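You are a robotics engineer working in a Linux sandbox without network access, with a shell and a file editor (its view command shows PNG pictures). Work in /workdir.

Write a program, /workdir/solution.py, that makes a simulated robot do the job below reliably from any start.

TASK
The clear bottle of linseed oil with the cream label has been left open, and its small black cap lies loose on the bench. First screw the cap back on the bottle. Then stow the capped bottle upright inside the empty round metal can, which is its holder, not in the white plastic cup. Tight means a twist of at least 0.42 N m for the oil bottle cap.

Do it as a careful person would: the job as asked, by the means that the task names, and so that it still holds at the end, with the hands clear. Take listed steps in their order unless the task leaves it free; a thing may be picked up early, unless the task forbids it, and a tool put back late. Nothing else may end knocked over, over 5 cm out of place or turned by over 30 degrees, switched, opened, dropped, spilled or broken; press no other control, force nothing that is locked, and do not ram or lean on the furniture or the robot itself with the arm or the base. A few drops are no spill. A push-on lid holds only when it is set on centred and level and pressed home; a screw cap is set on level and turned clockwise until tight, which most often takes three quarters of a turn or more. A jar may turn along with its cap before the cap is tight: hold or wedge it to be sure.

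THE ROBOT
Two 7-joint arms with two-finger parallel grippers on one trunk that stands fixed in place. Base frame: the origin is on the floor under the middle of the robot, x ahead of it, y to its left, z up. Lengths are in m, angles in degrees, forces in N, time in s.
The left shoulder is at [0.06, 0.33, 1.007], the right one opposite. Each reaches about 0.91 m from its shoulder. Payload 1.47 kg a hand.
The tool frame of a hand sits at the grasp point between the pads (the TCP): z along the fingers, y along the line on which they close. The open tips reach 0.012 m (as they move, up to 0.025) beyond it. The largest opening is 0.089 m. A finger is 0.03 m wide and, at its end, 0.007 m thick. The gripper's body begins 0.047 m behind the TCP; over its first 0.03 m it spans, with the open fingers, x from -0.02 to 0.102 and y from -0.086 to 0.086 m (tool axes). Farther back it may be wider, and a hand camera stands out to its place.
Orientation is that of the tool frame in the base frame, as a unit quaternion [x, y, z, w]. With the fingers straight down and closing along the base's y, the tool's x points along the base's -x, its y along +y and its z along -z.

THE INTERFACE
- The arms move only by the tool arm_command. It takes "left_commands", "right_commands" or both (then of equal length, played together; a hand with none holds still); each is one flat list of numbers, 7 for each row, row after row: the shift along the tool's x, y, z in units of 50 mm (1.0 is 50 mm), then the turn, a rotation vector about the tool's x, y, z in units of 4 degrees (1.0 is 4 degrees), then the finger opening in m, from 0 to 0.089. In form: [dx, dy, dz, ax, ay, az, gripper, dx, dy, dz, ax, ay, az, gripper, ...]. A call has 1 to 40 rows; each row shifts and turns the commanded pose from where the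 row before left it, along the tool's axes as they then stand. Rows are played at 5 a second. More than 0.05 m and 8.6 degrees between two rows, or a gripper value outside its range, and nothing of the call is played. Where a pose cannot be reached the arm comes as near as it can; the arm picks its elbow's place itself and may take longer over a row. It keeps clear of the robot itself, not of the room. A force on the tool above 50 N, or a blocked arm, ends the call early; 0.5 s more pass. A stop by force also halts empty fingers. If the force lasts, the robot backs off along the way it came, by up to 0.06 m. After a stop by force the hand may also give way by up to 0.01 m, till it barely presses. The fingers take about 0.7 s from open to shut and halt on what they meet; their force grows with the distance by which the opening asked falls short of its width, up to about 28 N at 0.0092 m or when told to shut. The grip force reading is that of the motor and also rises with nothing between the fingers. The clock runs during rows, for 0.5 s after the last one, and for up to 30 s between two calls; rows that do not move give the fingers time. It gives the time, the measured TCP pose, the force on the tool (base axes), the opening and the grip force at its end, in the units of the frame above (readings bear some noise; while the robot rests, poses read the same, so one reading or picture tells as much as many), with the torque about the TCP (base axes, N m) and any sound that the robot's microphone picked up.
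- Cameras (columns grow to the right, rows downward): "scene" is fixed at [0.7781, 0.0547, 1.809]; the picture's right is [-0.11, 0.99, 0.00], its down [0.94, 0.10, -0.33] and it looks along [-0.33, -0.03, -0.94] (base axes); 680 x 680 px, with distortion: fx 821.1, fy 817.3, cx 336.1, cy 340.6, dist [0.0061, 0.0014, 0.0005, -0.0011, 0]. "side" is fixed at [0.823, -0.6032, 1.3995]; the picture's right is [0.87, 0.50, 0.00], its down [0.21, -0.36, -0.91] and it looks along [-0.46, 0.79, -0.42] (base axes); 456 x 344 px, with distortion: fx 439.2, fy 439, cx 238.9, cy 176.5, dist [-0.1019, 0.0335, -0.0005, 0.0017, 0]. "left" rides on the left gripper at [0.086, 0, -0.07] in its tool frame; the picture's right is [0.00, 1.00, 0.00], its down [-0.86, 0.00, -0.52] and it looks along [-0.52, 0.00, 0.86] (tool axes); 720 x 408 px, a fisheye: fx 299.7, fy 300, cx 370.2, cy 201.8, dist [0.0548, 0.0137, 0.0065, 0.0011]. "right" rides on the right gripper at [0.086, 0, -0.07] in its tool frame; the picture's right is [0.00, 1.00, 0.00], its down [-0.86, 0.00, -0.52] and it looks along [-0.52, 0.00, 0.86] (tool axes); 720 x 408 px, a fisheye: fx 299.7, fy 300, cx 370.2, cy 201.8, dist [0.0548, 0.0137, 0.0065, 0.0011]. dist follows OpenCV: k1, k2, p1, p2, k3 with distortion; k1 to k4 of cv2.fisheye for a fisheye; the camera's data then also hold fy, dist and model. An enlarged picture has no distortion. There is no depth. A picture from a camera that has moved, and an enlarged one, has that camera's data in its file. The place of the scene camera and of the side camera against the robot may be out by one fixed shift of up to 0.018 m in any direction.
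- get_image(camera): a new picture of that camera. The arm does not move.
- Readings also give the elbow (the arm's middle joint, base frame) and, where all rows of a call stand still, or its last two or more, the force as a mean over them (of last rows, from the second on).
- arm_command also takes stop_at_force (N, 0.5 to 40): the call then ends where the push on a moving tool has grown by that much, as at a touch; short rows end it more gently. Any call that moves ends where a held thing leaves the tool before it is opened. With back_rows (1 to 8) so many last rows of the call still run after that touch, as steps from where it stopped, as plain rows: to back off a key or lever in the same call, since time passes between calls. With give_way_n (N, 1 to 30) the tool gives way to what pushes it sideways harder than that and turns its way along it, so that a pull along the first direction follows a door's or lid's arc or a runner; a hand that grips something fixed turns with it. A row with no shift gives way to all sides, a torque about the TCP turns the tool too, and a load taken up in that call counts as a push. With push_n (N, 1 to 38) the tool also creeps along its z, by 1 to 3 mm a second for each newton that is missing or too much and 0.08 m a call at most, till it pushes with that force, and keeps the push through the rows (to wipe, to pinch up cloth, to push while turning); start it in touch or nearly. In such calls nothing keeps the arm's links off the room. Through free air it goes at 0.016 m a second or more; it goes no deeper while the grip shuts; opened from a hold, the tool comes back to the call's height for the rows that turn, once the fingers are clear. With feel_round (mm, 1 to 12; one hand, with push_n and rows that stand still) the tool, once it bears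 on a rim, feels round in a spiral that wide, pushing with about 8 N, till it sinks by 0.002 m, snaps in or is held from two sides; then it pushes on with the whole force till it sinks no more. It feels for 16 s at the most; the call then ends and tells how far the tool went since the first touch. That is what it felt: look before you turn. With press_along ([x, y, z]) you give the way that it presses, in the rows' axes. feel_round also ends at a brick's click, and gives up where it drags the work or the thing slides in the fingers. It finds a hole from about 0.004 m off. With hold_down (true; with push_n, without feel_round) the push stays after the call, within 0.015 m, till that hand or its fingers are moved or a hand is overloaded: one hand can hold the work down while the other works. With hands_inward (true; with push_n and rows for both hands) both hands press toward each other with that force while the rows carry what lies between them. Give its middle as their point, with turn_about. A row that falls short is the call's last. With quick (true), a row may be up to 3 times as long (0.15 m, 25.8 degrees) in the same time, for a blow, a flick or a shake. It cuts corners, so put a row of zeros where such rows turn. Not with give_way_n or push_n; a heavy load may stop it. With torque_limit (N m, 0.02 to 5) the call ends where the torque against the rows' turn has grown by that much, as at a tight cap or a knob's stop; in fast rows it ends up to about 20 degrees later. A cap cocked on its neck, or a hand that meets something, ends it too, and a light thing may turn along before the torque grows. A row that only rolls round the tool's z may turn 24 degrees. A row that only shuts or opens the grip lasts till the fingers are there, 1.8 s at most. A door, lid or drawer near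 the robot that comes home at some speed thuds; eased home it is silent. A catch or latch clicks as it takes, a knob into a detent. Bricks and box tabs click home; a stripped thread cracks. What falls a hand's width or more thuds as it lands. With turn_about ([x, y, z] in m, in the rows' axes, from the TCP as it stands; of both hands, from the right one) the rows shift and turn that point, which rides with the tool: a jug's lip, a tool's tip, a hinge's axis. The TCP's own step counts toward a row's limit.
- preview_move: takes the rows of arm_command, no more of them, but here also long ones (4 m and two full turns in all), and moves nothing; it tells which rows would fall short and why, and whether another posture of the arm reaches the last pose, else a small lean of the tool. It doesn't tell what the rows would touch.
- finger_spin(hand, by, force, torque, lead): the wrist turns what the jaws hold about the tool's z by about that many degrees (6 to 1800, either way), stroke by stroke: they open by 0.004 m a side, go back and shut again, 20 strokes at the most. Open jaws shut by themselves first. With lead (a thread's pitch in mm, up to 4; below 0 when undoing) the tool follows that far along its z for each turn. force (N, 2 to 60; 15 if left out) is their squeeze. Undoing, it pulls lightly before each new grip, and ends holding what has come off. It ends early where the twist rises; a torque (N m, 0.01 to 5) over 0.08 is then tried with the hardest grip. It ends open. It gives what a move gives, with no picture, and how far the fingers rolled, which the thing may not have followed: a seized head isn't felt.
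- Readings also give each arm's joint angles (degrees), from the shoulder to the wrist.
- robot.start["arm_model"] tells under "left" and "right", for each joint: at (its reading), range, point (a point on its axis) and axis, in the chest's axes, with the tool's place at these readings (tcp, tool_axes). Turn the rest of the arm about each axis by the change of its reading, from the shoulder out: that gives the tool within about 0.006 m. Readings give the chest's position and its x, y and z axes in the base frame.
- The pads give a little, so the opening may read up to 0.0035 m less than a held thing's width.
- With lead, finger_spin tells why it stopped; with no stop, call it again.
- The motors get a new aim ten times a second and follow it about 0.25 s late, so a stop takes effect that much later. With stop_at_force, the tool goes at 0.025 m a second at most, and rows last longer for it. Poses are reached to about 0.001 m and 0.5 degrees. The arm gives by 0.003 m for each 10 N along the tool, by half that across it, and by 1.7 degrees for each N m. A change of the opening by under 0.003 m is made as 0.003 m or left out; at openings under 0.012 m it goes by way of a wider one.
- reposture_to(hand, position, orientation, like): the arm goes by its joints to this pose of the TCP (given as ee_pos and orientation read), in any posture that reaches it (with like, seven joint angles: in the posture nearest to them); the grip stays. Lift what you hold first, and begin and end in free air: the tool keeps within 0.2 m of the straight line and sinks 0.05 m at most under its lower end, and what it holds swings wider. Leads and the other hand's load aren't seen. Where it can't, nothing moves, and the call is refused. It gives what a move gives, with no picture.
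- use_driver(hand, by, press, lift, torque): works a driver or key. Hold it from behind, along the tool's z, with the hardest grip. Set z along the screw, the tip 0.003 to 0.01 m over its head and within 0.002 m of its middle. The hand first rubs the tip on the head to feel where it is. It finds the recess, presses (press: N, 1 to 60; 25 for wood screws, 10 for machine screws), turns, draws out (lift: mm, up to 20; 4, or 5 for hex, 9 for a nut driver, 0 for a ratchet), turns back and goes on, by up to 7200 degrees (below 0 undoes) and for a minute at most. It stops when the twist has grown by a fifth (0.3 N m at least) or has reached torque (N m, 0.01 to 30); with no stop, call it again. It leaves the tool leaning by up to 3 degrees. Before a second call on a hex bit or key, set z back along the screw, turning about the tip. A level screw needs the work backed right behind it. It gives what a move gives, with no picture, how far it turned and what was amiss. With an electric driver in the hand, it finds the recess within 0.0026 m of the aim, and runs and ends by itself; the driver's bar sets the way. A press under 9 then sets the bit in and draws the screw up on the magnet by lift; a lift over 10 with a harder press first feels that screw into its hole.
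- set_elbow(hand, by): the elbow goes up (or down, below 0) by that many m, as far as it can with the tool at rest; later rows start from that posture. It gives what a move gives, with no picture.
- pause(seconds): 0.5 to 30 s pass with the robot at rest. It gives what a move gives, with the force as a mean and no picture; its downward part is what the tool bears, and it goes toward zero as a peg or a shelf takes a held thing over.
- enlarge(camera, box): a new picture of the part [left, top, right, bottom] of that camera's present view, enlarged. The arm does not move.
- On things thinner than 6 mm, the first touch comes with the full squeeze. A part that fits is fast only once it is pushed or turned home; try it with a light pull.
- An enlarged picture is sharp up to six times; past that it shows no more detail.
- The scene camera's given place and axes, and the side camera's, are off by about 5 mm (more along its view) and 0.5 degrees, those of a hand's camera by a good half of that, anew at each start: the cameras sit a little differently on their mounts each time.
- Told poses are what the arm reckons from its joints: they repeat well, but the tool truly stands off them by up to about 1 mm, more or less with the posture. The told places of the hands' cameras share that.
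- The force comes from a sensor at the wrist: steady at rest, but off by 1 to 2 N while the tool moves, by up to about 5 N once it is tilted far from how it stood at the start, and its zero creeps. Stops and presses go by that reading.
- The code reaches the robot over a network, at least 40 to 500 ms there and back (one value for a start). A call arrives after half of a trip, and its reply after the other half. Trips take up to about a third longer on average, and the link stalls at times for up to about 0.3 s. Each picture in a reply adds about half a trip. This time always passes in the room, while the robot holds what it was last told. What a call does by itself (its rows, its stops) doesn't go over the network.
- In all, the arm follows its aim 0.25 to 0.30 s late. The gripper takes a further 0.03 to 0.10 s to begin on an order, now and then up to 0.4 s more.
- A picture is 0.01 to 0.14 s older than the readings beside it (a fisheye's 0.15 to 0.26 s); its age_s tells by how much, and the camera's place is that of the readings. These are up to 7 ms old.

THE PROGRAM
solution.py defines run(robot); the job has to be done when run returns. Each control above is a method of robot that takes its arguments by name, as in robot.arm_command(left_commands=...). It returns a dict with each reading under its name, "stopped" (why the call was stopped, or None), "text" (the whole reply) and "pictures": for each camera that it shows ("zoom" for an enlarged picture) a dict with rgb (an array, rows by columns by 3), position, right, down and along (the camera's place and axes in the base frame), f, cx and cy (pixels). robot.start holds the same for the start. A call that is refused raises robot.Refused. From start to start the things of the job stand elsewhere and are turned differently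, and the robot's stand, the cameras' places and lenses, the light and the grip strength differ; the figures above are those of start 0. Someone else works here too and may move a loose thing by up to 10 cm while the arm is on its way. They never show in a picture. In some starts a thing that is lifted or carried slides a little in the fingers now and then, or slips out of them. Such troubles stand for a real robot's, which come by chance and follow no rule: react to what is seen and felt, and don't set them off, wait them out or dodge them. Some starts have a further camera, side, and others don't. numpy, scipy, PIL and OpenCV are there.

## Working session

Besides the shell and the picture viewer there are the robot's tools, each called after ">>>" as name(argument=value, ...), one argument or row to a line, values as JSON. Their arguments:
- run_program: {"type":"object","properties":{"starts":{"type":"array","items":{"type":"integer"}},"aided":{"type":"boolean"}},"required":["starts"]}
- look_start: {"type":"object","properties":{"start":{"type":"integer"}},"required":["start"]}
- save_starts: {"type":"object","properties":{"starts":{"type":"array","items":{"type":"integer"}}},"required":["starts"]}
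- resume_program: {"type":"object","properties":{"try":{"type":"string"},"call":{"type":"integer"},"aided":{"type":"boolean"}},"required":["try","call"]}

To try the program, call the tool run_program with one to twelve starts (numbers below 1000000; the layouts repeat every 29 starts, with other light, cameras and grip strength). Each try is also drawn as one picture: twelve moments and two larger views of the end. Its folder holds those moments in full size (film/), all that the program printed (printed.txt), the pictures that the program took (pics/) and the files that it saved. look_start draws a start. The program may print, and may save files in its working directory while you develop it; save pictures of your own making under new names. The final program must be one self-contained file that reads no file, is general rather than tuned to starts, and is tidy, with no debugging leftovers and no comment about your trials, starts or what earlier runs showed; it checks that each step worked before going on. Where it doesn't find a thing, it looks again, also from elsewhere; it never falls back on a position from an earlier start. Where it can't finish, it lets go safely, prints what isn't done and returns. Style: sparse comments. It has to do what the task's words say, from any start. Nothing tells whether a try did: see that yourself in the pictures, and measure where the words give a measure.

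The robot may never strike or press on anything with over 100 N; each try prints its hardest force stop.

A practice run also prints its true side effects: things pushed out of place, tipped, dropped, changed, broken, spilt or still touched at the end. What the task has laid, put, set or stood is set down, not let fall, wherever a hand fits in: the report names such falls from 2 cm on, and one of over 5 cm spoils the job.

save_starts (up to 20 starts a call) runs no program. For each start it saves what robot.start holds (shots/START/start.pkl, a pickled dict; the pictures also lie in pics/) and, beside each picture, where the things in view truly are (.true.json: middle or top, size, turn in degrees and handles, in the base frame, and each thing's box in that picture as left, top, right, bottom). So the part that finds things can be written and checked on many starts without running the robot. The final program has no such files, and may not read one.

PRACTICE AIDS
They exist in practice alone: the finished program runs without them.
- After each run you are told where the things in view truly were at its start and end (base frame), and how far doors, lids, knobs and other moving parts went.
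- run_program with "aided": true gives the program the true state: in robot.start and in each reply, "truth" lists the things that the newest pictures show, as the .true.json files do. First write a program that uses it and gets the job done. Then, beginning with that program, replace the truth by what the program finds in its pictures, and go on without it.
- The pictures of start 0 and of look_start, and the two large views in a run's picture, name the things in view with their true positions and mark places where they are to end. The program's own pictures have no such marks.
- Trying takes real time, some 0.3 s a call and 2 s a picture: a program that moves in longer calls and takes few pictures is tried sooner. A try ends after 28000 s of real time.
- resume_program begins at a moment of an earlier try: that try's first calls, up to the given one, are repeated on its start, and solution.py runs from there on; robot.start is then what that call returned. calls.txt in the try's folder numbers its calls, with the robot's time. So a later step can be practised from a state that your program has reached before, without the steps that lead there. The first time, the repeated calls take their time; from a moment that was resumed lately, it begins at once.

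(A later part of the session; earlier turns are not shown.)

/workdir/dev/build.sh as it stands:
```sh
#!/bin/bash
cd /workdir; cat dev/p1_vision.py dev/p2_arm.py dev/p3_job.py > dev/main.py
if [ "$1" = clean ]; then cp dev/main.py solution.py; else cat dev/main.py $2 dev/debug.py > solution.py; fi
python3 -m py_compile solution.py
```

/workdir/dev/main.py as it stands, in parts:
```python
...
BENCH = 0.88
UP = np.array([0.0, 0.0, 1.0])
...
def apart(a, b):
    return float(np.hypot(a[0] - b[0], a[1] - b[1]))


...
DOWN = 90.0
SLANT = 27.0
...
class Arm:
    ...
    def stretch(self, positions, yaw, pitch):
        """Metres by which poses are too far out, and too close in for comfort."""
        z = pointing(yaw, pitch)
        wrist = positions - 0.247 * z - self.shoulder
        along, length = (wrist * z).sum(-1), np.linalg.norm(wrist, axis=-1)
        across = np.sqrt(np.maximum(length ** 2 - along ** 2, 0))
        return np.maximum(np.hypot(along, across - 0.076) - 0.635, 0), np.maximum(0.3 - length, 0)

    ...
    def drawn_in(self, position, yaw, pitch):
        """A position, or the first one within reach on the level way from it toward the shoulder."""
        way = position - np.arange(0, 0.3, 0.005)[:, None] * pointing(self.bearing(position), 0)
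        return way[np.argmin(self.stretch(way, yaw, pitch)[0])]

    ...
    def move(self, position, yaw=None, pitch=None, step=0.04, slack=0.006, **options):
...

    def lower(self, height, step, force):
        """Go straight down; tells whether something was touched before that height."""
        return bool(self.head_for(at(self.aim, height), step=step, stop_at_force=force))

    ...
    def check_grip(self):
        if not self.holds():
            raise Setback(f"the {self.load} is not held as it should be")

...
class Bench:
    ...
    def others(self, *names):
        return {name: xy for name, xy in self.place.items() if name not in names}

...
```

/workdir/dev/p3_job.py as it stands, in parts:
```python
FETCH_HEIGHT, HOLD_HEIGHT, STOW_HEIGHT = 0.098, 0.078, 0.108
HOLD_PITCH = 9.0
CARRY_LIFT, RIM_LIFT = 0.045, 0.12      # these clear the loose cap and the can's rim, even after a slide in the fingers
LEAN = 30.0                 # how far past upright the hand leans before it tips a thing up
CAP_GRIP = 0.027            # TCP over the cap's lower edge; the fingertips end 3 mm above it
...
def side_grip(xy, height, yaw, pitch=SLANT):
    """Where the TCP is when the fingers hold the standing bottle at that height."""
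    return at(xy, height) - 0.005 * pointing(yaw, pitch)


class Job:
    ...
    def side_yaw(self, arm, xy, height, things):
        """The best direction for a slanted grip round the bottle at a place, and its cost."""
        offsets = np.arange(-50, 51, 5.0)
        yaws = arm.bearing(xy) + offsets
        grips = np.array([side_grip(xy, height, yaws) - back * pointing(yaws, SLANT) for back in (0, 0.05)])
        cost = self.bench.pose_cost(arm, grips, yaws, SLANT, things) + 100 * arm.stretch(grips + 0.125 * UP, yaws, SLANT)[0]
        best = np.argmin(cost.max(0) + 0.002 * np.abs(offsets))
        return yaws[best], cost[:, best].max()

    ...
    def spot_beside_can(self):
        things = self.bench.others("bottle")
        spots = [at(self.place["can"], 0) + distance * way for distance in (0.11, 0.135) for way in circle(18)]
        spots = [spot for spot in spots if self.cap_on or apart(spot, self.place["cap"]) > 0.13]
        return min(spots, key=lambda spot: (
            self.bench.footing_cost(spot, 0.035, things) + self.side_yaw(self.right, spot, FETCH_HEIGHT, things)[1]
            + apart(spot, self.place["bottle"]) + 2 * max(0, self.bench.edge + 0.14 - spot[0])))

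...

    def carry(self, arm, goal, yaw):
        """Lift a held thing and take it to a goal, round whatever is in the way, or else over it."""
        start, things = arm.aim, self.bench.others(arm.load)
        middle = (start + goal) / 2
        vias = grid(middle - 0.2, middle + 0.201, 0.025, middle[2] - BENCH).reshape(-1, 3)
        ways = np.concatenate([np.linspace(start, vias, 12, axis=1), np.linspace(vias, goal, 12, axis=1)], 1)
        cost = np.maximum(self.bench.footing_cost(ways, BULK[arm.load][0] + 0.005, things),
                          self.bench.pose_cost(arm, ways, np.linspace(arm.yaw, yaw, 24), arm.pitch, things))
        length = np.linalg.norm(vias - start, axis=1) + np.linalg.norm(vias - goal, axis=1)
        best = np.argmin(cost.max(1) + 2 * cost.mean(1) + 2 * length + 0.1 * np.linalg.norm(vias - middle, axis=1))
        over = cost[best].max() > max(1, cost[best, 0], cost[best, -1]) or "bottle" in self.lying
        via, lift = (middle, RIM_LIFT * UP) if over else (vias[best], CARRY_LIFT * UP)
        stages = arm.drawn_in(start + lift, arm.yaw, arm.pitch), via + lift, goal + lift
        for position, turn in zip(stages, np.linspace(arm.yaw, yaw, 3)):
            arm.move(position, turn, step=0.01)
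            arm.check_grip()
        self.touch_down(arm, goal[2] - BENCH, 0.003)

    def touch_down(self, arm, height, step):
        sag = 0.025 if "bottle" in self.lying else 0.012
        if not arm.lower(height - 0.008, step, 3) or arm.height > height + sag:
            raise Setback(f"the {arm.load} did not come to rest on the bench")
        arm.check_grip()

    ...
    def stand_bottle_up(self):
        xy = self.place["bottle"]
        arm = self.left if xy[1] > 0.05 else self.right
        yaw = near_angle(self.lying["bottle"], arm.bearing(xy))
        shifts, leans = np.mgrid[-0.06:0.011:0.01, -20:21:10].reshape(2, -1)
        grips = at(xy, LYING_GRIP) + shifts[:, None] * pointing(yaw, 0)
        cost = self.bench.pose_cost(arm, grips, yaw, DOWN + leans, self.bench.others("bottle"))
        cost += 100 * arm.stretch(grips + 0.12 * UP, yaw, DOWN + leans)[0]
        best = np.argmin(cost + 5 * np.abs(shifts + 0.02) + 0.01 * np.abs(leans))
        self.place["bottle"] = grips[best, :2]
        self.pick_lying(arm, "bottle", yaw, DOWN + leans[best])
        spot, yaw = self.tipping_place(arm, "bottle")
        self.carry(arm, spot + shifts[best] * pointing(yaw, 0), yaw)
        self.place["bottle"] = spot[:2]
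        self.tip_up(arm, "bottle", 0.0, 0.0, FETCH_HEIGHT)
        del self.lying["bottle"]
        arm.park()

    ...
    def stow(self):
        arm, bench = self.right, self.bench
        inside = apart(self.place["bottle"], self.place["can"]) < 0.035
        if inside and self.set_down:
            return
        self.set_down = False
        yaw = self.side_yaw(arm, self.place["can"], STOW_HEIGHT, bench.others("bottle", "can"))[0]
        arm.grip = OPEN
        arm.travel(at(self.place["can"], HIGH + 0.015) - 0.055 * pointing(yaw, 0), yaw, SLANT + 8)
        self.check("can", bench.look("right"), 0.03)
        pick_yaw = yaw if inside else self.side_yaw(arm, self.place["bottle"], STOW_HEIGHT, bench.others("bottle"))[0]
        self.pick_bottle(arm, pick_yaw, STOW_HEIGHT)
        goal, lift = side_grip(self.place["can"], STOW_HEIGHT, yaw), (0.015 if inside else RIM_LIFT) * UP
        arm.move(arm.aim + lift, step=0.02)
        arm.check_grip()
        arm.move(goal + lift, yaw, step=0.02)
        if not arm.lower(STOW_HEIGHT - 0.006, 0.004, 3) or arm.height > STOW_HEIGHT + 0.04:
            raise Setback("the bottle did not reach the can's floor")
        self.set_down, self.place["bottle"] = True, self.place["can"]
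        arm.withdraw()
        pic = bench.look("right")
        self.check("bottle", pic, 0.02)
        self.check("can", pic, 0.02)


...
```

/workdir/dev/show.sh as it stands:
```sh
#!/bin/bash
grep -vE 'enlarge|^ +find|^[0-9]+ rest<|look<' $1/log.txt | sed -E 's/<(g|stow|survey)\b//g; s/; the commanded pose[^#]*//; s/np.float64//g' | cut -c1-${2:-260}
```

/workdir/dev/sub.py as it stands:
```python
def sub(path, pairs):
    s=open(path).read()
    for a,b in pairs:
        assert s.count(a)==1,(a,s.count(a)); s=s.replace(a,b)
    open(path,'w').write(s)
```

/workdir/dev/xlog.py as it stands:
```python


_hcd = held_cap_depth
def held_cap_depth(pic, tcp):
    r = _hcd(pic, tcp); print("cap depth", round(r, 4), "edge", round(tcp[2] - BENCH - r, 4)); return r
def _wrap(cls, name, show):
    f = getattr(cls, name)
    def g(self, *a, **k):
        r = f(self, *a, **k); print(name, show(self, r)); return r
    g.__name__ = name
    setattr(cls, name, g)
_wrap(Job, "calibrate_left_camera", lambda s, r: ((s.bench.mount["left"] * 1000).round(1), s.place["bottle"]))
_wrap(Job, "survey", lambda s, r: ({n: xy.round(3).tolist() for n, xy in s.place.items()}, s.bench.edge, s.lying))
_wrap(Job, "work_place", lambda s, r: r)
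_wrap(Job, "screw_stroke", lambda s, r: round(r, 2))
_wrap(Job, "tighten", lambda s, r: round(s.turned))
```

>>> run_program(
  starts=[2,4,20,21,134,305,333,364],
  aided=true,
)

```text
start 2: the program ran to its end; ended at 429 s after 252 calls; force stops 0; side effects: none; picture: runs/050_start2/film.png
truly, at the start (base frame, m): linseed oil bottle middle [0.72, 0.071, 0.964], turned -157.0 degrees; quench can middle [0.493, -0.062, 0.925], turned 32.0 degrees; oil bottle cap middle [0.55, 0.2, 0.888], turned 180.0 degrees
truly, at the end (base frame, m): linseed oil bottle middle [0.493, -0.06, 0.968], turned 141.0 degrees; quench can middle [0.493, -0.062, 0.925], turned 32.0 degrees; oil bottle cap middle [0.493, -0.06, 1.048], turned 84.0 degrees; vice jaw middle [0.433, 0.62, 0.95], slid to -0.0 (shut 0.0, open 0.08); cordless drill middle [0.722, -0.496, 0.991], turned -120.0 degrees; vice screw bar middle [0.358, 0.62, 0.926], turned to 0.0 degrees (shut 0.0, open 200.0)
truly, parts that move: vice jaw slides from 0 (shut) to 80 (open) mm: -0 at the start, -0 to -0 on the way, -0 at the end; vice screw bar turns from 0 (shut) to 200 (open) degrees: 0 at the start, 0 to 0 on the way, 0 at the end
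Setback: stopped in row 5 (left hand): the held thing left the tool; the commanded pose is now the measured one
Setback: stopped in row 7 (left hand): the held thing left the tool; the commanded pose is now the measured one
Done: the cap is tight and the bottle stands in the can.

start 4: the program ran to its end; ended at 443 s after 272 calls; force stops 0; side effects: none; picture: runs/050_start4/film.png
truly, at the start (base frame, m): linseed oil bottle middle [0.776, 0.147, 0.964], turned 5.0 degrees; quench can middle [0.522, -0.245, 0.925], turned 112.0 degrees; vice jaw middle [0.483, 0.62, 0.95], slid to -0.0 (shut 0.0, open 0.08); vice screw bar middle [0.408, 0.62, 0.926], turned to 0.0 degrees (shut 0.0, open 200.0); mixing cup middle [0.68, -0.05, 0.918], turned 180.0 degrees
truly, at the end (base frame, m): linseed oil bottle middle [0.524, -0.247, 0.968], turned -69.0 degrees; quench can middle [0.522, -0.245, 0.925], turned 112.0 degrees; oil bottle cap middle [0.524, -0.247, 1.048], turned 17.0 degrees; vice jaw middle [0.483, 0.62, 0.95], slid to -0.0 (shut 0.0, open 0.08); vice screw bar middle [0.408, 0.62, 0.926], turned to 0.0 degrees (shut 0.0, open 200.0); cordless drill middle [0.772, -0.496, 0.991], turned -120.0 degrees
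truly, parts that move: vice jaw slides from 0 (shut) to 80 (open) mm: -0 at the start, -0 to -0 on the way, -0 at the end; vice screw bar turns from 0 (shut) to 200 (open) degrees: 0 at the start, 0 to 0 on the way, 0 at the end; left side bench drawer slides from 0 (shut) to 385 (open) mm: 0 at the start, 0 to 0 on the way, 0 at the end
Setback: the bottle did not come to rest on the bench
Setback: stopped in row 5 (left hand): the held thing left the tool; the commanded pose is now the measured one
Setback: stopped in row 5 (right hand): the held thing left the tool; the commanded pose is now the measured one
Setback: stopped in row 5 (right hand): the held thing left the tool; the commanded pose is now the measured one
Done: the cap is tight and the bottle stands in the can.

start 20: the program ran to its end; ended at 256 s after 144 calls; force stops 0; side effects: none; picture: runs/050_start20/film.png
truly, at the start (base frame, m): linseed oil bottle middle [0.727, 0.109, 0.964], turned 20.0 degrees; quench can middle [0.483, -0.436, 0.925], turned -158.0 degrees; vice jaw middle [0.433, 0.57, 0.95], slid to -0.0 (shut 0.0, open 0.08); vice screw bar middle [0.358, 0.57, 0.926], turned to 0.0 degrees (shut 0.0, open 200.0)
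truly, at the end (base frame, m): linseed oil bottle middle [0.485, -0.434, 0.968], turned -95.0 degrees; quench can middle [0.483, -0.436, 0.925], turned -158.0 degrees; oil bottle cap middle [0.485, -0.434, 1.048], turned -145.0 degrees; vice jaw middle [0.433, 0.57, 0.95], slid to -0.0 (shut 0.0, open 0.08); vice screw bar middle [0.358, 0.57, 0.926], turned to 0.0 degrees (shut 0.0, open 200.0); cordless drill middle [0.722, -0.546, 0.991], turned -120.0 degrees; mixing cup middle [0.63, -0.1, 0.918], turned -180.0 degrees
truly, parts that move: vice jaw slides from 0 (shut) to 80 (open) mm: -0 at the start, -0 to -0 on the way, -0 at the end; vice screw bar turns from 0 (shut) to 200 (open) degrees: 0 at the start, 0 to 0 on the way, 0 at the end; left side bench drawer slides from 0 (shut) to 385 (open) mm: 0 at the start, 0 to 0 on the way, 0 at the end; right side bench drawer slides from 0 (shut) to 385 (open) mm: 0 at the start, 0 to 0 on the way, 0 at the end
Setback: stopped in row 5 (right hand): the held thing left the tool; the commanded pose is now the measured one
Done: the cap is tight and the bottle stands in the can.

start 21: the program ran to its end; ended at 198 s after 121 calls; force stops 0; side effects: none; picture: runs/050_start21/film.png
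truly, at the start (base frame, m): linseed oil bottle middle [0.644, 0.046, 0.964], turned -36.0 degrees; quench can middle [0.713, -0.231, 0.925], turned 76.0 degrees
truly, at the end (base frame, m): linseed oil bottle middle [0.715, -0.233, 0.968], turned -46.0 degrees; quench can middle [0.713, -0.231, 0.925], turned 76.0 degrees; oil bottle cap middle [0.715, -0.233, 1.048], turned -77.0 degrees; vice jaw middle [0.433, 0.62, 0.95], slid to -0.0 (shut 0.0, open 0.08); cordless drill middle [0.722, -0.496, 0.991], turned -120.0 degrees; vice screw bar middle [0.358, 0.62, 0.926], turned to 0.0 degrees (shut 0.0, open 200.0)
truly, parts that move: vice jaw slides from 0 (shut) to 80 (open) mm: -0 at the start, -0 to -0 on the way, -0 at the end; vice screw bar turns from 0 (shut) to 200 (open) degrees: 0 at the start, 0 to 0 on the way, 0 at the end
Setback: the bottle is not held as it should be
Done: the cap is tight and the bottle stands in the can.

start 134: the program ran to its end; ended at 173 s after 111 calls; force stops 0; side effects: none; picture: runs/050_start134/film.png
truly, at the start (base frame, m): linseed oil bottle middle [0.694, 0.075, 0.964], turned -46.0 degrees; quench can middle [0.493, -0.06, 0.925], turned 78.0 degrees; oil bottle cap middle [0.55, 0.2, 0.888], turned 180.0 degrees; mixing cup middle [0.63, -0.05, 0.918], turned 180.0 degrees
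truly, at the end (base frame, m): linseed oil bottle middle [0.493, -0.062, 0.968], turned -107.0 degrees; quench can middle [0.493, -0.06, 0.925], turned 78.0 degrees; oil bottle cap middle [0.493, -0.062, 1.048], turned -77.0 degrees; vice jaw middle [0.433, 0.62, 0.95], slid to -0.0 (shut 0.0, open 0.08); cordless drill middle [0.722, -0.496, 0.991], turned -120.0 degrees; vice screw bar middle [0.358, 0.62, 0.926], turned to 0.0 degrees (shut 0.0, open 200.0)
truly, parts that move: vice jaw slides from 0 (shut) to 80 (open) mm: -0 at the start, -0 to -0 on the way, -0 at the end; vice screw bar turns from 0 (shut) to 200 (open) degrees: 0 at the start, 0 to 0 on the way, 0 at the end
Done: the cap is tight and the bottle stands in the can.

start 305: the program ran to its end; ended at 175 s after 113 calls; force stops 0; side effects: none; picture: runs/050_start305/film.png
truly, at the start (base frame, m): linseed oil bottle middle [0.627, 0.017, 0.964], turned 44.0 degrees; quench can middle [0.489, -0.343, 0.925], turned 7.0 degrees; oil bottle cap middle [0.55, 0.15, 0.888], turned 180.0 degrees; mixing cup middle [0.63, -0.1, 0.918], turned 180.0 degrees
truly, at the end (base frame, m): linseed oil bottle middle [0.491, -0.345, 0.968], turned -38.0 degrees; quench can middle [0.489, -0.343, 0.925], turned 7.0 degrees; oil bottle cap middle [0.491, -0.345, 1.048], turned -122.0 degrees; vice jaw middle [0.433, 0.57, 0.95], slid to -0.0 (shut 0.0, open 0.08); vice screw bar middle [0.358, 0.57, 0.926], turned to 0.0 degrees (shut 0.0, open 200.0); cordless drill middle [0.722, -0.546, 0.991], turned -120.0 degrees; mixing cup middle [0.63, -0.1, 0.918], turned 180.0 degrees
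truly, parts that move: vice jaw slides from 0 (shut) to 80 (open) mm: -0 at the start, -0 to -0 on the way, -0 at the end; vice screw bar turns from 0 (shut) to 200 (open) degrees: 0 at the start, 0 to 0 on the way, 0 at the end; left side bench drawer slides from 0 (shut) to 385 (open) mm: 0 at the start, 0 to 0 on the way, 0 at the end
Done: the cap is tight and the bottle stands in the can.

start 333: the program ran to its end; ended at 189 s after 114 calls; force stops 0; side effects: none; picture: runs/050_start333/film.png
truly, at the start (base frame, m): linseed oil bottle middle [0.602, 0.008, 0.964], turned 115.0 degrees; quench can middle [0.516, -0.316, 0.925], turned 4.0 degrees; oil bottle cap middle [0.55, 0.15, 0.888], turned -180.0 degrees
truly, at the end (base frame, m): linseed oil bottle middle [0.518, -0.312, 0.968], turned 41.0 degrees; quench can middle [0.518, -0.314, 0.925], turned 5.0 degrees; oil bottle cap middle [0.518, -0.312, 1.048], turned -126.0 degrees; vice jaw middle [0.433, 0.57, 0.95], slid to -0.0 (shut 0.0, open 0.08); vice screw bar middle [0.358, 0.57, 0.926], turned to 0.0 degrees (shut 0.0, open 200.0); cordless drill middle [0.722, -0.546, 0.991], turned -120.0 degrees; mixing cup middle [0.63, -0.1, 0.918], turned -180.0 degrees
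truly, parts that move: vice jaw slides from 0 (shut) to 80 (open) mm: -0 at the start, -0 to -0 on the way, -0 at the end; vice screw bar turns from 0 (shut) to 200 (open) degrees: 0 at the start, 0 to 0 on the way, 0 at the end
Done: the cap is tight and the bottle stands in the can.

start 364: the program ran to its end; ended at 281 s after 155 calls; force stops 0; side effects: none; picture: runs/050_start364/film.png
truly, at the start (base frame, m): linseed oil bottle middle [0.658, 0.164, 0.964], turned -171.0 degrees; quench can middle [0.57, -0.403, 0.925], turned -82.0 degrees
truly, at the end (base frame, m): linseed oil bottle middle [0.568, -0.401, 0.968], turned 102.0 degrees; quench can middle [0.57, -0.403, 0.925], turned -82.0 degrees; oil bottle cap middle [0.568, -0.401, 1.048], turned -125.0 degrees; vice jaw middle [0.433, 0.62, 0.95], slid to -0.0 (shut 0.0, open 0.08); cordless drill middle [0.722, -0.496, 0.991], turned -120.0 degrees; vice screw bar middle [0.358, 0.62, 0.926], turned to 0.0 degrees (shut 0.0, open 200.0)
truly, parts that move: vice jaw slides from 0 (shut) to 80 (open) mm: -0 at the start, -0 to -0 on the way, -0 at the end; vice screw bar turns from 0 (shut) to 200 (open) degrees: 0 at the start, 0 to 0 on the way, 0 at the end; left side bench drawer slides from 0 (shut) to 385 (open) mm: 0 at the start, 0 to 0 on the way, 0 at the end
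Setback: stopped in row 5 (left hand): the held thing left the tool; the commanded pose is now the measured one
Done: the cap is tight and the bottle stands in the can.
```

```bash
cd /workdir && for s in 2 4 20 21 364; do echo "=== $s"; dev/show.sh runs/050_start$s 300 | sed -E 's/ q\[[^]]*\]//; s/stopped in row ([0-9]+) \([a-z]+ hand\)/row\1/' | grep -B3 -A5 "Setback" | grep -v "^>> [^S]" | cut -c1-235; done
```

```text
=== 2
60 set_grip<clasp<pick_cap  t104.6 l [0.5499,0.2026,0.9071] F[-0.3,-0.1,0.4] w0.0389 g0.0 
61 set_grip<clasp<pick_cap  t106.0 l [0.5499,0.2026,0.9072] F[-0.4,0.2,0.5] w0.0336 g27.5 
62 move<seat_cap  t107.7 l [0.55,0.2028,1.0419] F[0.2,0.0,0.2] w0.0 g22.6 row5: the held thing left the tool#cap[0.529,0.203,0.888]^0
>> Setback: row5: the held thing left the tool
64 set_grip<let_go<withdraw<park<clear_hand  t110.7 l [0.5499,0.2029,1.042] F[0.2,-0.3,0.4] w0.0888 g0.1 
65 move<withdraw<park<clear_hand  t112.1 l [0.55,0.2029,1.1145] F[0.2,-0.1,-0.3] w0.0888 g0.1 
66 park<clear_hand  t114.0 l [0.4204,0.33,1.2092] F[0.4,-0.4,0.6] w0.0888 g0.1 
67 park<clear_hand  t117.6 l [0.4205,0.3294,1.2093] F[0.5,-0.6,-0.2] w0.0888 g0.1 
68 untwist<park<clear_hand  t119.6 l [0.4199,0.3306,1.21] F[-0.2,-0.5,0.3] w0.0888 g0.0  #bottle[0.533,0.058,0.964]^0
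--
90 set_grip<clasp<pick_cap<set_cap_aside<bring_bottle  t151.0 l [0.529,0.2053,0.9067] F[-0.2,-0.3,0.6] w0.0331 g27.9 
91 move<carry<set_cap_aside<bring_bottle  t153.6 l [0.5288,0.2052,0.9501] F[0.0,-0.4,0.1] w0.0331 g27.7  #cap[0.529,0.203,0.932]^0
92 move<carry<set_cap_aside<bring_bottle  t155.8 l [0.5583,0.2273,0.9503] F[-0.2,0.1,0.5] w0.0 g22.6 row7: the held thing left the tool#cap[0.609,0.181,0.888]^180
>> Setback: row7: the held thing left the tool
94 set_grip<let_go<withdraw<park<clear_hand  t158.9 l [0.5584,0.2275,0.9503] F[-0.2,-0.3,0.0] w0.0888 g0.1 
95 move<withdraw<park<clear_hand  t161.2 l [0.5579,0.2272,1.1148] F[-0.5,0.2,0.1] w0.0888 g0.1 
96 park<clear_hand  t162.9 l [0.4199,0.33,1.2095] F[-0.1,-0.1,0.0] w0.0888 g0.1 
97 park<clear_hand  t165.7 l [0.4204,0.3302,1.2105] F[-0.2,-0.5,-0.3] w0.0888 g0.0 
98 untwist<park<clear_hand  t167.0 l [0.4197,0.3301,1.209] F[-0.3,-0.2,-0.3] w0.0888 g0.1 
=== 4
27 move<carry<move_bottle<bring_bottle  t44.9 l [0.6616,0.0992,1.0255] F[0.6,1.3,-1.7] w0.0576 g26.7  #bottle[0.666,0.097,0.988]^0
28 move<carry<move_bottle<bring_bottle  t48.4 l [0.5513,0.0484,1.0249] F[0.7,1.2,-2.1] w0.0576 g26.7  #bottle[0.556,0.046,0.987]^0
29 lower<touch_down<carry<move_bottle<bring_bottle  t51.2 l [0.552,0.0486,1.0017] F[1.0,1.4,0.0] w0.0576 g26.3 row10: the force on the tool changed by as much as was asked#bottle[0.557,0.046,0.964]^0
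>> Setback: the bottle did not come to rest on the bench
31 lower<clear_hand  t53.8 l [0.5522,0.0486,1.0016] F[1.3,1.2,0.6] w0.0576 g26.6 row3: the force on the tool changed by as much as was asked
32 set_grip<let_go<withdraw<park<clear_hand  t55.5 l [0.5522,0.0486,1.0018] F[0.7,1.3,0.6] w0.0884 g0.1  #bottle[0.557,0.047,0.964]^0
33 move<withdraw<park<clear_hand  t57.1 l [0.5129,0.0708,1.0242] F[0.7,1.3,0.0] w0.0884 g0.2 
34 move<withdraw<park<clear_hand  t58.7 l [0.5124,0.0703,1.1152] F[0.9,1.6,0.2] w0.0884 g0.0 
35 park<clear_hand  t61.1 l [0.4188,0.33,1.2105] F[1.0,1.1,0.2] w0.0884 g0.1 
--
69 set_grip<clasp<pick_cap  t112.0 l [0.5998,0.202,0.908] F[0.2,-0.5,0.4] w0.0396 g0.0 
70 set_grip<clasp<pick_cap  t113.4 l [0.5997,0.202,0.9073] F[0.1,-0.3,0.4] w0.0337 g27.8 
71 move<seat_cap  t115.8 l [0.5993,0.2013,1.0494] F[-0.1,0.0,0.2] w0.0 g23.0 row5: the held thing left the tool#cap[0.715,0.18,0.888]^180
>> Setback: row5: the held thing left the tool
73 set_grip<let_go<withdraw<park<clear_hand  t118.9 l [0.5993,0.2013,1.0494] F[-0.2,-0.1,0.2] w0.0887 g0.1 
74 move<withdraw<park<clear_hand  t120.3 l [0.5991,0.2007,1.1143] F[-0.3,0.0,-0.2] w0.0887 g0.0 
75 park<clear_hand  t122.5 l [0.4198,0.3297,1.209] F[0.4,-0.6,-0.3] w0.0887 g0.0 
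76 park<clear_hand  t126.3 l [0.4202,0.3295,1.2093] F[0.1,0.7,0.9] w0.0887 g0.0 
77 untwist<park<clear_hand  t128.4 l [0.4204,0.3299,1.2098] F[0.1,0.7,0.6] w0.0887 g0.0 
--
207 set_grip<clasp<pick_bottle  t350.7 r [0.5552,0.0472,0.9901] F[0.3,0.2,-0.4] w0.0648 g0.0 
208 set_grip<clasp<pick_bottle  t352.1 r [0.5554,0.047,0.9903] F[0.5,-0.1,-0.2] w0.0588 g27.6 
209 move  t353.9 r [0.5553,0.0476,1.0684] F[0.8,0.6,-0.6] w0.0332 g27.8 row5: the held thing left the tool#bottle[0.555,0.049,0.964]^1 #cap[0.556,0.049,1.044]^1
>> Setback: row5: the held thing left the tool
211 lower<clear_hand  t356.6 r [0.5554,0.0474,1.0684] F[0.4,0.6,-0.1] w0.0332 g27.8 row3: the force on the tool changed by as much as was asked
212 set_grip<let_go<withdraw<park<clear_hand  t358.1 r [0.5554,0.0473,1.0681] F[0.4,0.4,-0.4] w0.0887 g0.2  #bottle[0.554,0.05,0.964]^0 #cap[0.554,0.05,1.044]^0
213 move<withdraw<park<clear_hand  t359.9 r [0.519,0.0207,1.0912] F[0.5,0.6,-0.2] w0.0887 g0.0 
214 move<withdraw<park<clear_hand  t360.9 r [0.5201,0.0201,1.1147] F[0.7,0.1,-0.5] w0.0887 g0.0 
215 park<clear_hand  t363.7 r [0.4194,-0.3293,1.2099] F[0.2,0.8,-0.4] w0.0887 g0.0 
--
232 set_grip<clasp<pick_bottle  t381.5 r [0.5506,0.0478,0.99] F[0.4,0.3,-0.4] w0.0648 g0.0 
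233 set_grip<clasp<pick_bottle  t382.9 r [0.5503,0.0485,0.9902] F[0.6,0.2,-0.5] w0.0576 g27.9  #bottle[0.553,0.051,0.964]^0 #cap[0.553,0.051,1.044]^0
234 move  t384.8 r [0.5507,0.0476,1.0685] F[0.4,0.5,-0.6] w0.0337 g28.0 row5: the held thing left the tool#bottle[0.561,0.056,0.964]^0 #cap[0.561,0.056,1.044]^0
>> Setback: row5: the held thing left the tool
236 lower<clear_hand  t387.4 r [0.5504,0.0483,1.0683] F[0.7,0.3,-0.5] w0.0337 g27.5 row3: the force on the tool changed by as much as was asked
237 set_grip<let_go<withdraw<park<clear_hand  t389.1 r [0.5504,0.0483,1.0683] F[0.6,0.3,-0.5] w0.0884 g0.1  #bottle[0.56,0.056,0.964]^0 #cap[0.56,0.056,1.044]^0
238 move<withdraw<park<clear_hand  t390.8 r [0.515,0.0205,1.0907] F[0.5,0.2,-0.5] w0.0884 g0.0 
239 move<withdraw<park<clear_hand  t391.8 r [0.5155,0.0203,1.1153] F[0.9,0.3,-0.4] w0.0884 g0.0 
240 park<clear_hand  t394.6 r [0.4204,-0.3308,1.2111] F[0.6,0.4,-0.2] w0.0884 g0.0 
=== 20
101 set_grip<clasp<pick_bottle  t181.8 r [0.5141,-0.0154,0.9912] F[0.4,-0.2,-0.2] w0.0653 g0.5 
102 set_grip<clasp<pick_bottle  t183.9 r [0.5141,-0.0156,0.9914] F[0.0,-0.1,2.3] w0.0595 g27.8  #bottle[0.516,-0.009,0.964]^1 #cap[0.515,-0.008,1.044]^1
103 move  t185.7 r [0.513,-0.0152,1.0642] F[0.1,0.2,-0.3] w0.0331 g27.9 row5: the held thing left the tool#bottle[0.516,-0.007,0.965]^0 #cap[0.516,-0.007,1.045]^0
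>> Setback: row5: the held thing left the tool
105 lower<clear_hand  t188.6 r [0.5133,-0.0149,1.063] F[0.3,0.7,0.1] w0.0331 g27.9 row3: the force on the tool changed by as much as was asked#bottle[0.517,-0.007,0.964]^0
106 set_grip<let_go<withdraw<park<clear_hand  t190.3 r [0.5133,-0.015,1.0631] F[0.2,0.6,0.1] w0.0884 g0.1  #bottle[0.516,-0.007,0.964]^0 #cap[0.516,-0.007,1.044]^0
107 move<withdraw<park<clear_hand  t192.1 r [0.4757,-0.0402,1.0856] F[0.0,0.5,-0.2] w0.0884 g0.0 
108 move<withdraw<park<clear_hand  t193.4 r [0.4764,-0.0408,1.1151] F[0.1,0.1,-0.2] w0.0884 g0.0 
109 park<clear_hand  t196.7 r [0.4211,-0.3294,1.2096] F[0.3,0.5,0.0] w0.0884 g0.0 
=== 21
25 move<carry<move_bottle<bring_bottle  t38.1 l [0.6402,0.0457,1.0269] F[0.7,-2.3,-5.7] w0.0569 g27.0  #bottle[0.644,0.042,0.973]^0
26 move<carry<move_bottle<bring_bottle  t40.2 l [0.5802,0.0713,1.0271] F[0.8,-2.0,-5.8] w0.0566 g26.9  #bottle[0.584,0.068,0.972]^0
27 move<carry<move_bottle<bring_bottle  t42.3 l [0.5207,0.0479,1.0276] F[1.0,-1.5,-2.6] w0.0499 g26.9  #bottle[0.526,0.045,0.964]^0
>> Setback: the bottle is not held as it should be
29 lower<clear_hand  t44.9 l [0.5197,0.0474,1.0278] F[1.5,-1.5,-2.2] w0.0495 g27.0 row3: the force on the tool changed by as much as was asked
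30 set_grip<let_go<withdraw<park<clear_hand  t46.5 l [0.5198,0.0473,1.0278] F[1.8,-1.9,-3.5] w0.0889 g0.1 
31 move<withdraw<park<clear_hand  t48.2 l [0.4814,0.0699,1.05] F[1.2,-2.0,-3.4] w0.0889 g0.1 
32 move<withdraw<park<clear_hand  t49.5 l [0.4816,0.0702,1.114] F[1.6,-1.7,-3.7] w0.0889 g0.1 
33 park<clear_hand  t51.9 l [0.4166,0.3265,1.2108] F[1.7,-1.3,-2.7] w0.0889 g0.0 
=== 364
28 set_grip<clasp<pick_bottle<move_bottle<bring_bottle  t43.9 l [0.6545,0.1644,0.9791] F[0.2,-0.2,0.0] w0.0646 g0.1 
29 set_grip<clasp<pick_bottle<move_bottle<bring_bottle  t46.0 l [0.6545,0.1644,0.9792] F[0.0,-0.2,0.0] w0.0592 g28.3 
30 move<carry<move_bottle<bring_bottle  t48.9 l [0.6548,0.1634,1.0264] F[-0.2,-0.8,1.2] w0.0493 g26.6 row5: the held thing left the tool#bottle[0.657,0.163,0.964]^1
>> Setback: row5: the held thing left the tool
32 lower<clear_hand  t51.8 l [0.6548,0.163,1.0268] F[-0.4,-0.6,1.0] w0.0486 g25.4 row3: the force on the tool changed by as much as was asked#bottle[0.657,0.162,0.964]^0
33 set_grip<let_go<withdraw<park<clear_hand  t53.5 l [0.6549,0.1637,1.0264] F[0.0,-0.3,0.2] w0.089 g0.0 
34 move<withdraw<park<clear_hand  t55.2 l [0.6124,0.1763,1.049] F[-0.1,-0.4,0.0] w0.089 g0.0 
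35 move<withdraw<park<clear_hand  t56.9 l [0.6125,0.175,1.1158] F[0.3,0.1,0.1] w0.089 g0.1 
36 park<clear_hand  t60.1 l [0.4218,0.329,1.2115] F[0.0,-0.1,0.2] w0.089 g0.1 
```

```bash
cd /workdir && tail -32 runs/050_start333/log.txt | sed -E 's/ q\[[^]]*\]//' | cut -c1-250; cat dev/slides.py; grep -h "heard" runs/050_*/log.txt | sed -E 's/ q\[[^]]*\]//' | cut -c1-200
```

```text
91 look<sight_bottle<reach_bottle<pick_bottle<stow right
92 enlarge<find<logged<sight_bottle<reach_bottle<pick_bottle<stow right
   find right r0.017 h0.172 -> ([0.5213, -0.0144], [0.976, 0.944, 0.028])
93 move<reach_bottle<pick_bottle<stow  t156.5 r [0.4807,-0.0414,1.0125] F[0.1,0.2,-0.1] w0.0887 g0.1 
94 look<sight_bottle<reach_bottle<pick_bottle<stow right
   find right r0.017 h0.172 -> ([0.523, -0.014], [1.016, 1.0, 0.0])
95 move<reach_bottle<pick_bottle<stow  t158.6 r [0.52,-0.0163,0.9894] F[0.1,0.2,-0.5] w0.0887 g0.1 
96 look<sight_bottle<reach_bottle<pick_bottle<stow right
   find right r0.017 h0.172 -> ([0.5208, -0.0146], [1.035, 0.972, 0.0])
97 look<pick_bottle<stow scene
   find scene r0.045 h0.090 -> ([0.5147, -0.3212], [1.009, 1.0, 0.0])
98 enlarge<find<logged<pick_bottle<stow scene
   find scene r0.038 h0.075 -> ([0.628, -0.1002], [1.011, 1.0, 0.0])
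99 set_grip<clasp<pick_bottle<stow  t161.3 r [0.5196,-0.0163,0.9895] F[0.1,0.2,-0.1] w0.0649 g0.0 
100 set_grip<clasp<pick_bottle<stow  t162.6 r [0.519,-0.0159,0.9896] F[-0.4,0.9,2.2] w0.0581 g28.0  #bottle[0.521,-0.014,0.964]^0 #cap[0.522,-0.014,1.044]^0
101 move<stow  t164.8 r [0.5199,-0.0155,1.1095] F[0.2,-0.1,-2.0] w0.0581 g27.7  #bottle[0.522,-0.013,1.084]^0 #cap[0.523,-0.013,1.164]^0
102 move<stow  t168.5 r [0.5129,-0.3108,1.112] F[-0.1,0.2,-2.0] w0.0581 g27.4  #bottle[0.516,-0.313,1.087]^0 #cap[0.515,-0.313,1.167]^0
103 lower<stow  t175.8 r [0.5134,-0.3123,0.9928] F[0.5,0.1,0.5] w0.0581 g27.0 stopped in row 32 (right hand): the force on the tool changed by as much as was asked; the commanded pose now lies on the row's line,as far along as the tool got #bottle[0.
104 set_grip<let_go<withdraw<stow  t177.1 r [0.5134,-0.3122,0.9928] F[0.0,0.1,0.0] w0.0884 g0.0  #bottle[0.518,-0.312,0.968]^0 #can[0.518,-0.314,0.925]^0 #cap[0.518,-0.312,1.048]^0
105 move<withdraw<stow  t178.7 r [0.4761,-0.2867,1.015] F[0.1,0.1,-0.1] w0.0884 g0.0 
106 move<withdraw<stow  t180.3 r [0.476,-0.2871,1.1155] F[0.1,0.1,-0.1] w0.0884 g0.1 
107 look<stow right
108 enlarge<find<logged<update<check<stow right
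   find right r0.017 h0.172 -> ([0.5192, -0.3129], [1.001, 0.972, 0.014])
   find right r0.045 h0.090 -> ([0.519, -0.3133], [0.998, 0.819, 0.014])
109 rest<clear_hand  
110 park<clear_hand  t183.6 r [0.4199,-0.3298,1.2099] F[0.2,-0.1,-0.3] w0.0884 g0.2 
111 park<clear_hand  t185.4 r [0.4199,-0.3293,1.2091] F[-0.2,0.2,0.0] w0.0884 g0.1 
112 untwist<park<clear_hand  t186.8 r [0.4199,-0.3305,1.2101] F[0.0,0.0,0.0] w0.0884 g0.0 
113 rest<untwist<park<clear_hand  
114 rest<clear_hand  
>> Done: the cap is tight and the bottle stands in the can.
import sys,re,numpy as np
for d in sys.argv[1:]:
    pos={}; out=[]
    for l in open(d+'/log.txt'):
        for k,v,t in re.findall(r'#(\w+)\[([^\]]*)\]\^(\w+)',l):
            pos[k]=(np.array(eval(v)),t)
        m=re.match(r'(\d+) (\S+)\s+t(\S+) ([lr]) \[([^\]]*)\] F\[([^\]]*)\] w(\S+) g(\S+)',l)
        if m and float(m[8])>15 and ('carry' in m[2] or 'seat' in m[2] or 'stow' in m[2] or 'set_grip' in m[2] or 'lift' in m[2]) and 'hold_bottle' not in m[2]:
            k='cap' if 'cap' in m[2] else 'bottle'
            if k not in pos: continue
            o=pos[k][0]-np.array(eval(m[5]))
            if 'set_grip' in m[2]: out.append(f"\n   {m[4]} {k}:")
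            out.append(f"{m[1]}({np.hypot(*o[:2])*1000:.0f},{o[2]*1000:.0f},^{pos[k][1]},w{float(m[7])*1000:.1f})")
    print(d,' '.join(out))
```

```bash
cd /workdir && grep "^103 " runs/050_start333/log.txt | grep -o "#.*"; python3 - <<'E'
import sys; sys.path.insert(0,'dev')
from sub import sub
sub('dev/p2_arm.py',[
("""    def lower(self, height, step, force):
""","""    def convey(self, position, yaw):
        \"\"\"Move a held thing, and check the grip every few centimetres.\"\"\"
        count = int(np.linalg.norm(position - self.aim) / 0.06) + 1
        for *point, turn in np.linspace([*self.aim, self.yaw], [*position, yaw], count + 1)[1:]:
            self.check_grip()
            self.move(np.array(point), turn, step=0.012)
        self.check_grip()

    def lower(self, height, step, force):
""")])
sub('dev/p3_job.py',[
("CARRY_LIFT, RIM_LIFT = 0.045, 0.12      # these clear the loose cap and the can's rim, even after a slide in the fingers\n",
 "CARRY_LIFT = 0.045          # clears the loose cap\nRIM_LIFT = 0.125            # clears the can, even after a slide in the fingers\n"),
("arm.stretch(grips + 0.125 * UP, yaws, SLANT)","arm.stretch(grips + RIM_LIFT * UP, yaws, SLANT)"),
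("arm.stretch(grips + 0.12 * UP, yaw, DOWN + leans)","arm.stretch(grips + RIM_LIFT * UP, yaw, DOWN + leans)"),
("if self.cap_on or apart(spot, self.place[\"cap\"]) > 0.13]","if apart(spot, self.place[\"cap\"]) > 0.13]"),
("""    def carry(self, arm, goal, yaw):
        \"\"\"Lift a held thing and take it to a goal, round whatever is in the way, or else over it.\"\"\"
        start, things = arm.aim, self.bench.others(arm.load)
        middle = (start + goal) / 2
""","""    def bring_over(self, arm, goal, yaw, things, lift):
        \"\"\"Lift a held thing and take it over a goal, round whatever is in the way, or else above it.\"\"\"
        start, middle = arm.aim, (arm.aim + goal) / 2
"""),
("""        over = cost[best].max() > max(1, cost[best, 0], cost[best, -1]) or "bottle" in self.lying
        via, lift = (middle, RIM_LIFT * UP) if over else (vias[best], CARRY_LIFT * UP)
        stages = arm.drawn_in(start + lift, arm.yaw, arm.pitch), via + lift, goal + lift
        for position, turn in zip(stages, np.linspace(arm.yaw, yaw, 3)):
            arm.move(position, turn, step=0.01)
            arm.check_grip()
        self.touch_down(arm, goal[2] - BENCH, 0.003)
""","""        via, via_yaw = vias[best], (arm.yaw + yaw) / 2
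        if cost[best].max() > max(1, cost[best, 0], cost[best, -1]) or "bottle" in self.lying:
            via, lift = middle, RIM_LIFT
        arm.move(arm.drawn_in(start + lift * UP, arm.yaw, arm.pitch), step=0.012)
        arm.convey(arm.drawn_in(via + lift * UP, via_yaw, arm.pitch), via_yaw)
        arm.convey(goal + lift * UP, yaw)

    def carry(self, arm, goal, yaw):
        self.bring_over(arm, goal, yaw, self.bench.others(arm.load), CARRY_LIFT)
        self.touch_down(arm, goal[2] - BENCH, 0.003)
"""),
("""        yaw = self.side_yaw(arm, self.place["can"], STOW_HEIGHT, bench.others("bottle", "can"))[0]
""","""        things = bench.others("bottle", "can")
        yaw = self.side_yaw(arm, self.place["can"], STOW_HEIGHT, things)[0]
"""),
("""        goal, lift = side_grip(self.place["can"], STOW_HEIGHT, yaw), (0.015 if inside else RIM_LIFT) * UP
        arm.move(arm.aim + lift, step=0.02)
        arm.check_grip()
        arm.move(goal + lift, yaw, step=0.02)
""","""        self.bring_over(arm, side_grip(self.place["can"], STOW_HEIGHT, yaw), yaw, things, CARRY_LIFT if inside else RIM_LIFT)
"""),
])
E
dev/build.sh dbg dev/xlog.py; awk 'length>125' dev/main.py
```

```text
#bottle[0.516,-0.314,0.968]^0 #cap[0.515,-0.314,1.048]^0
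        cost = self.bench.pose_cost(arm, grips, yaws, SLANT, things) + 100 * arm.stretch(grips + RIM_LIFT * UP, yaws, SLANT)[0]
```

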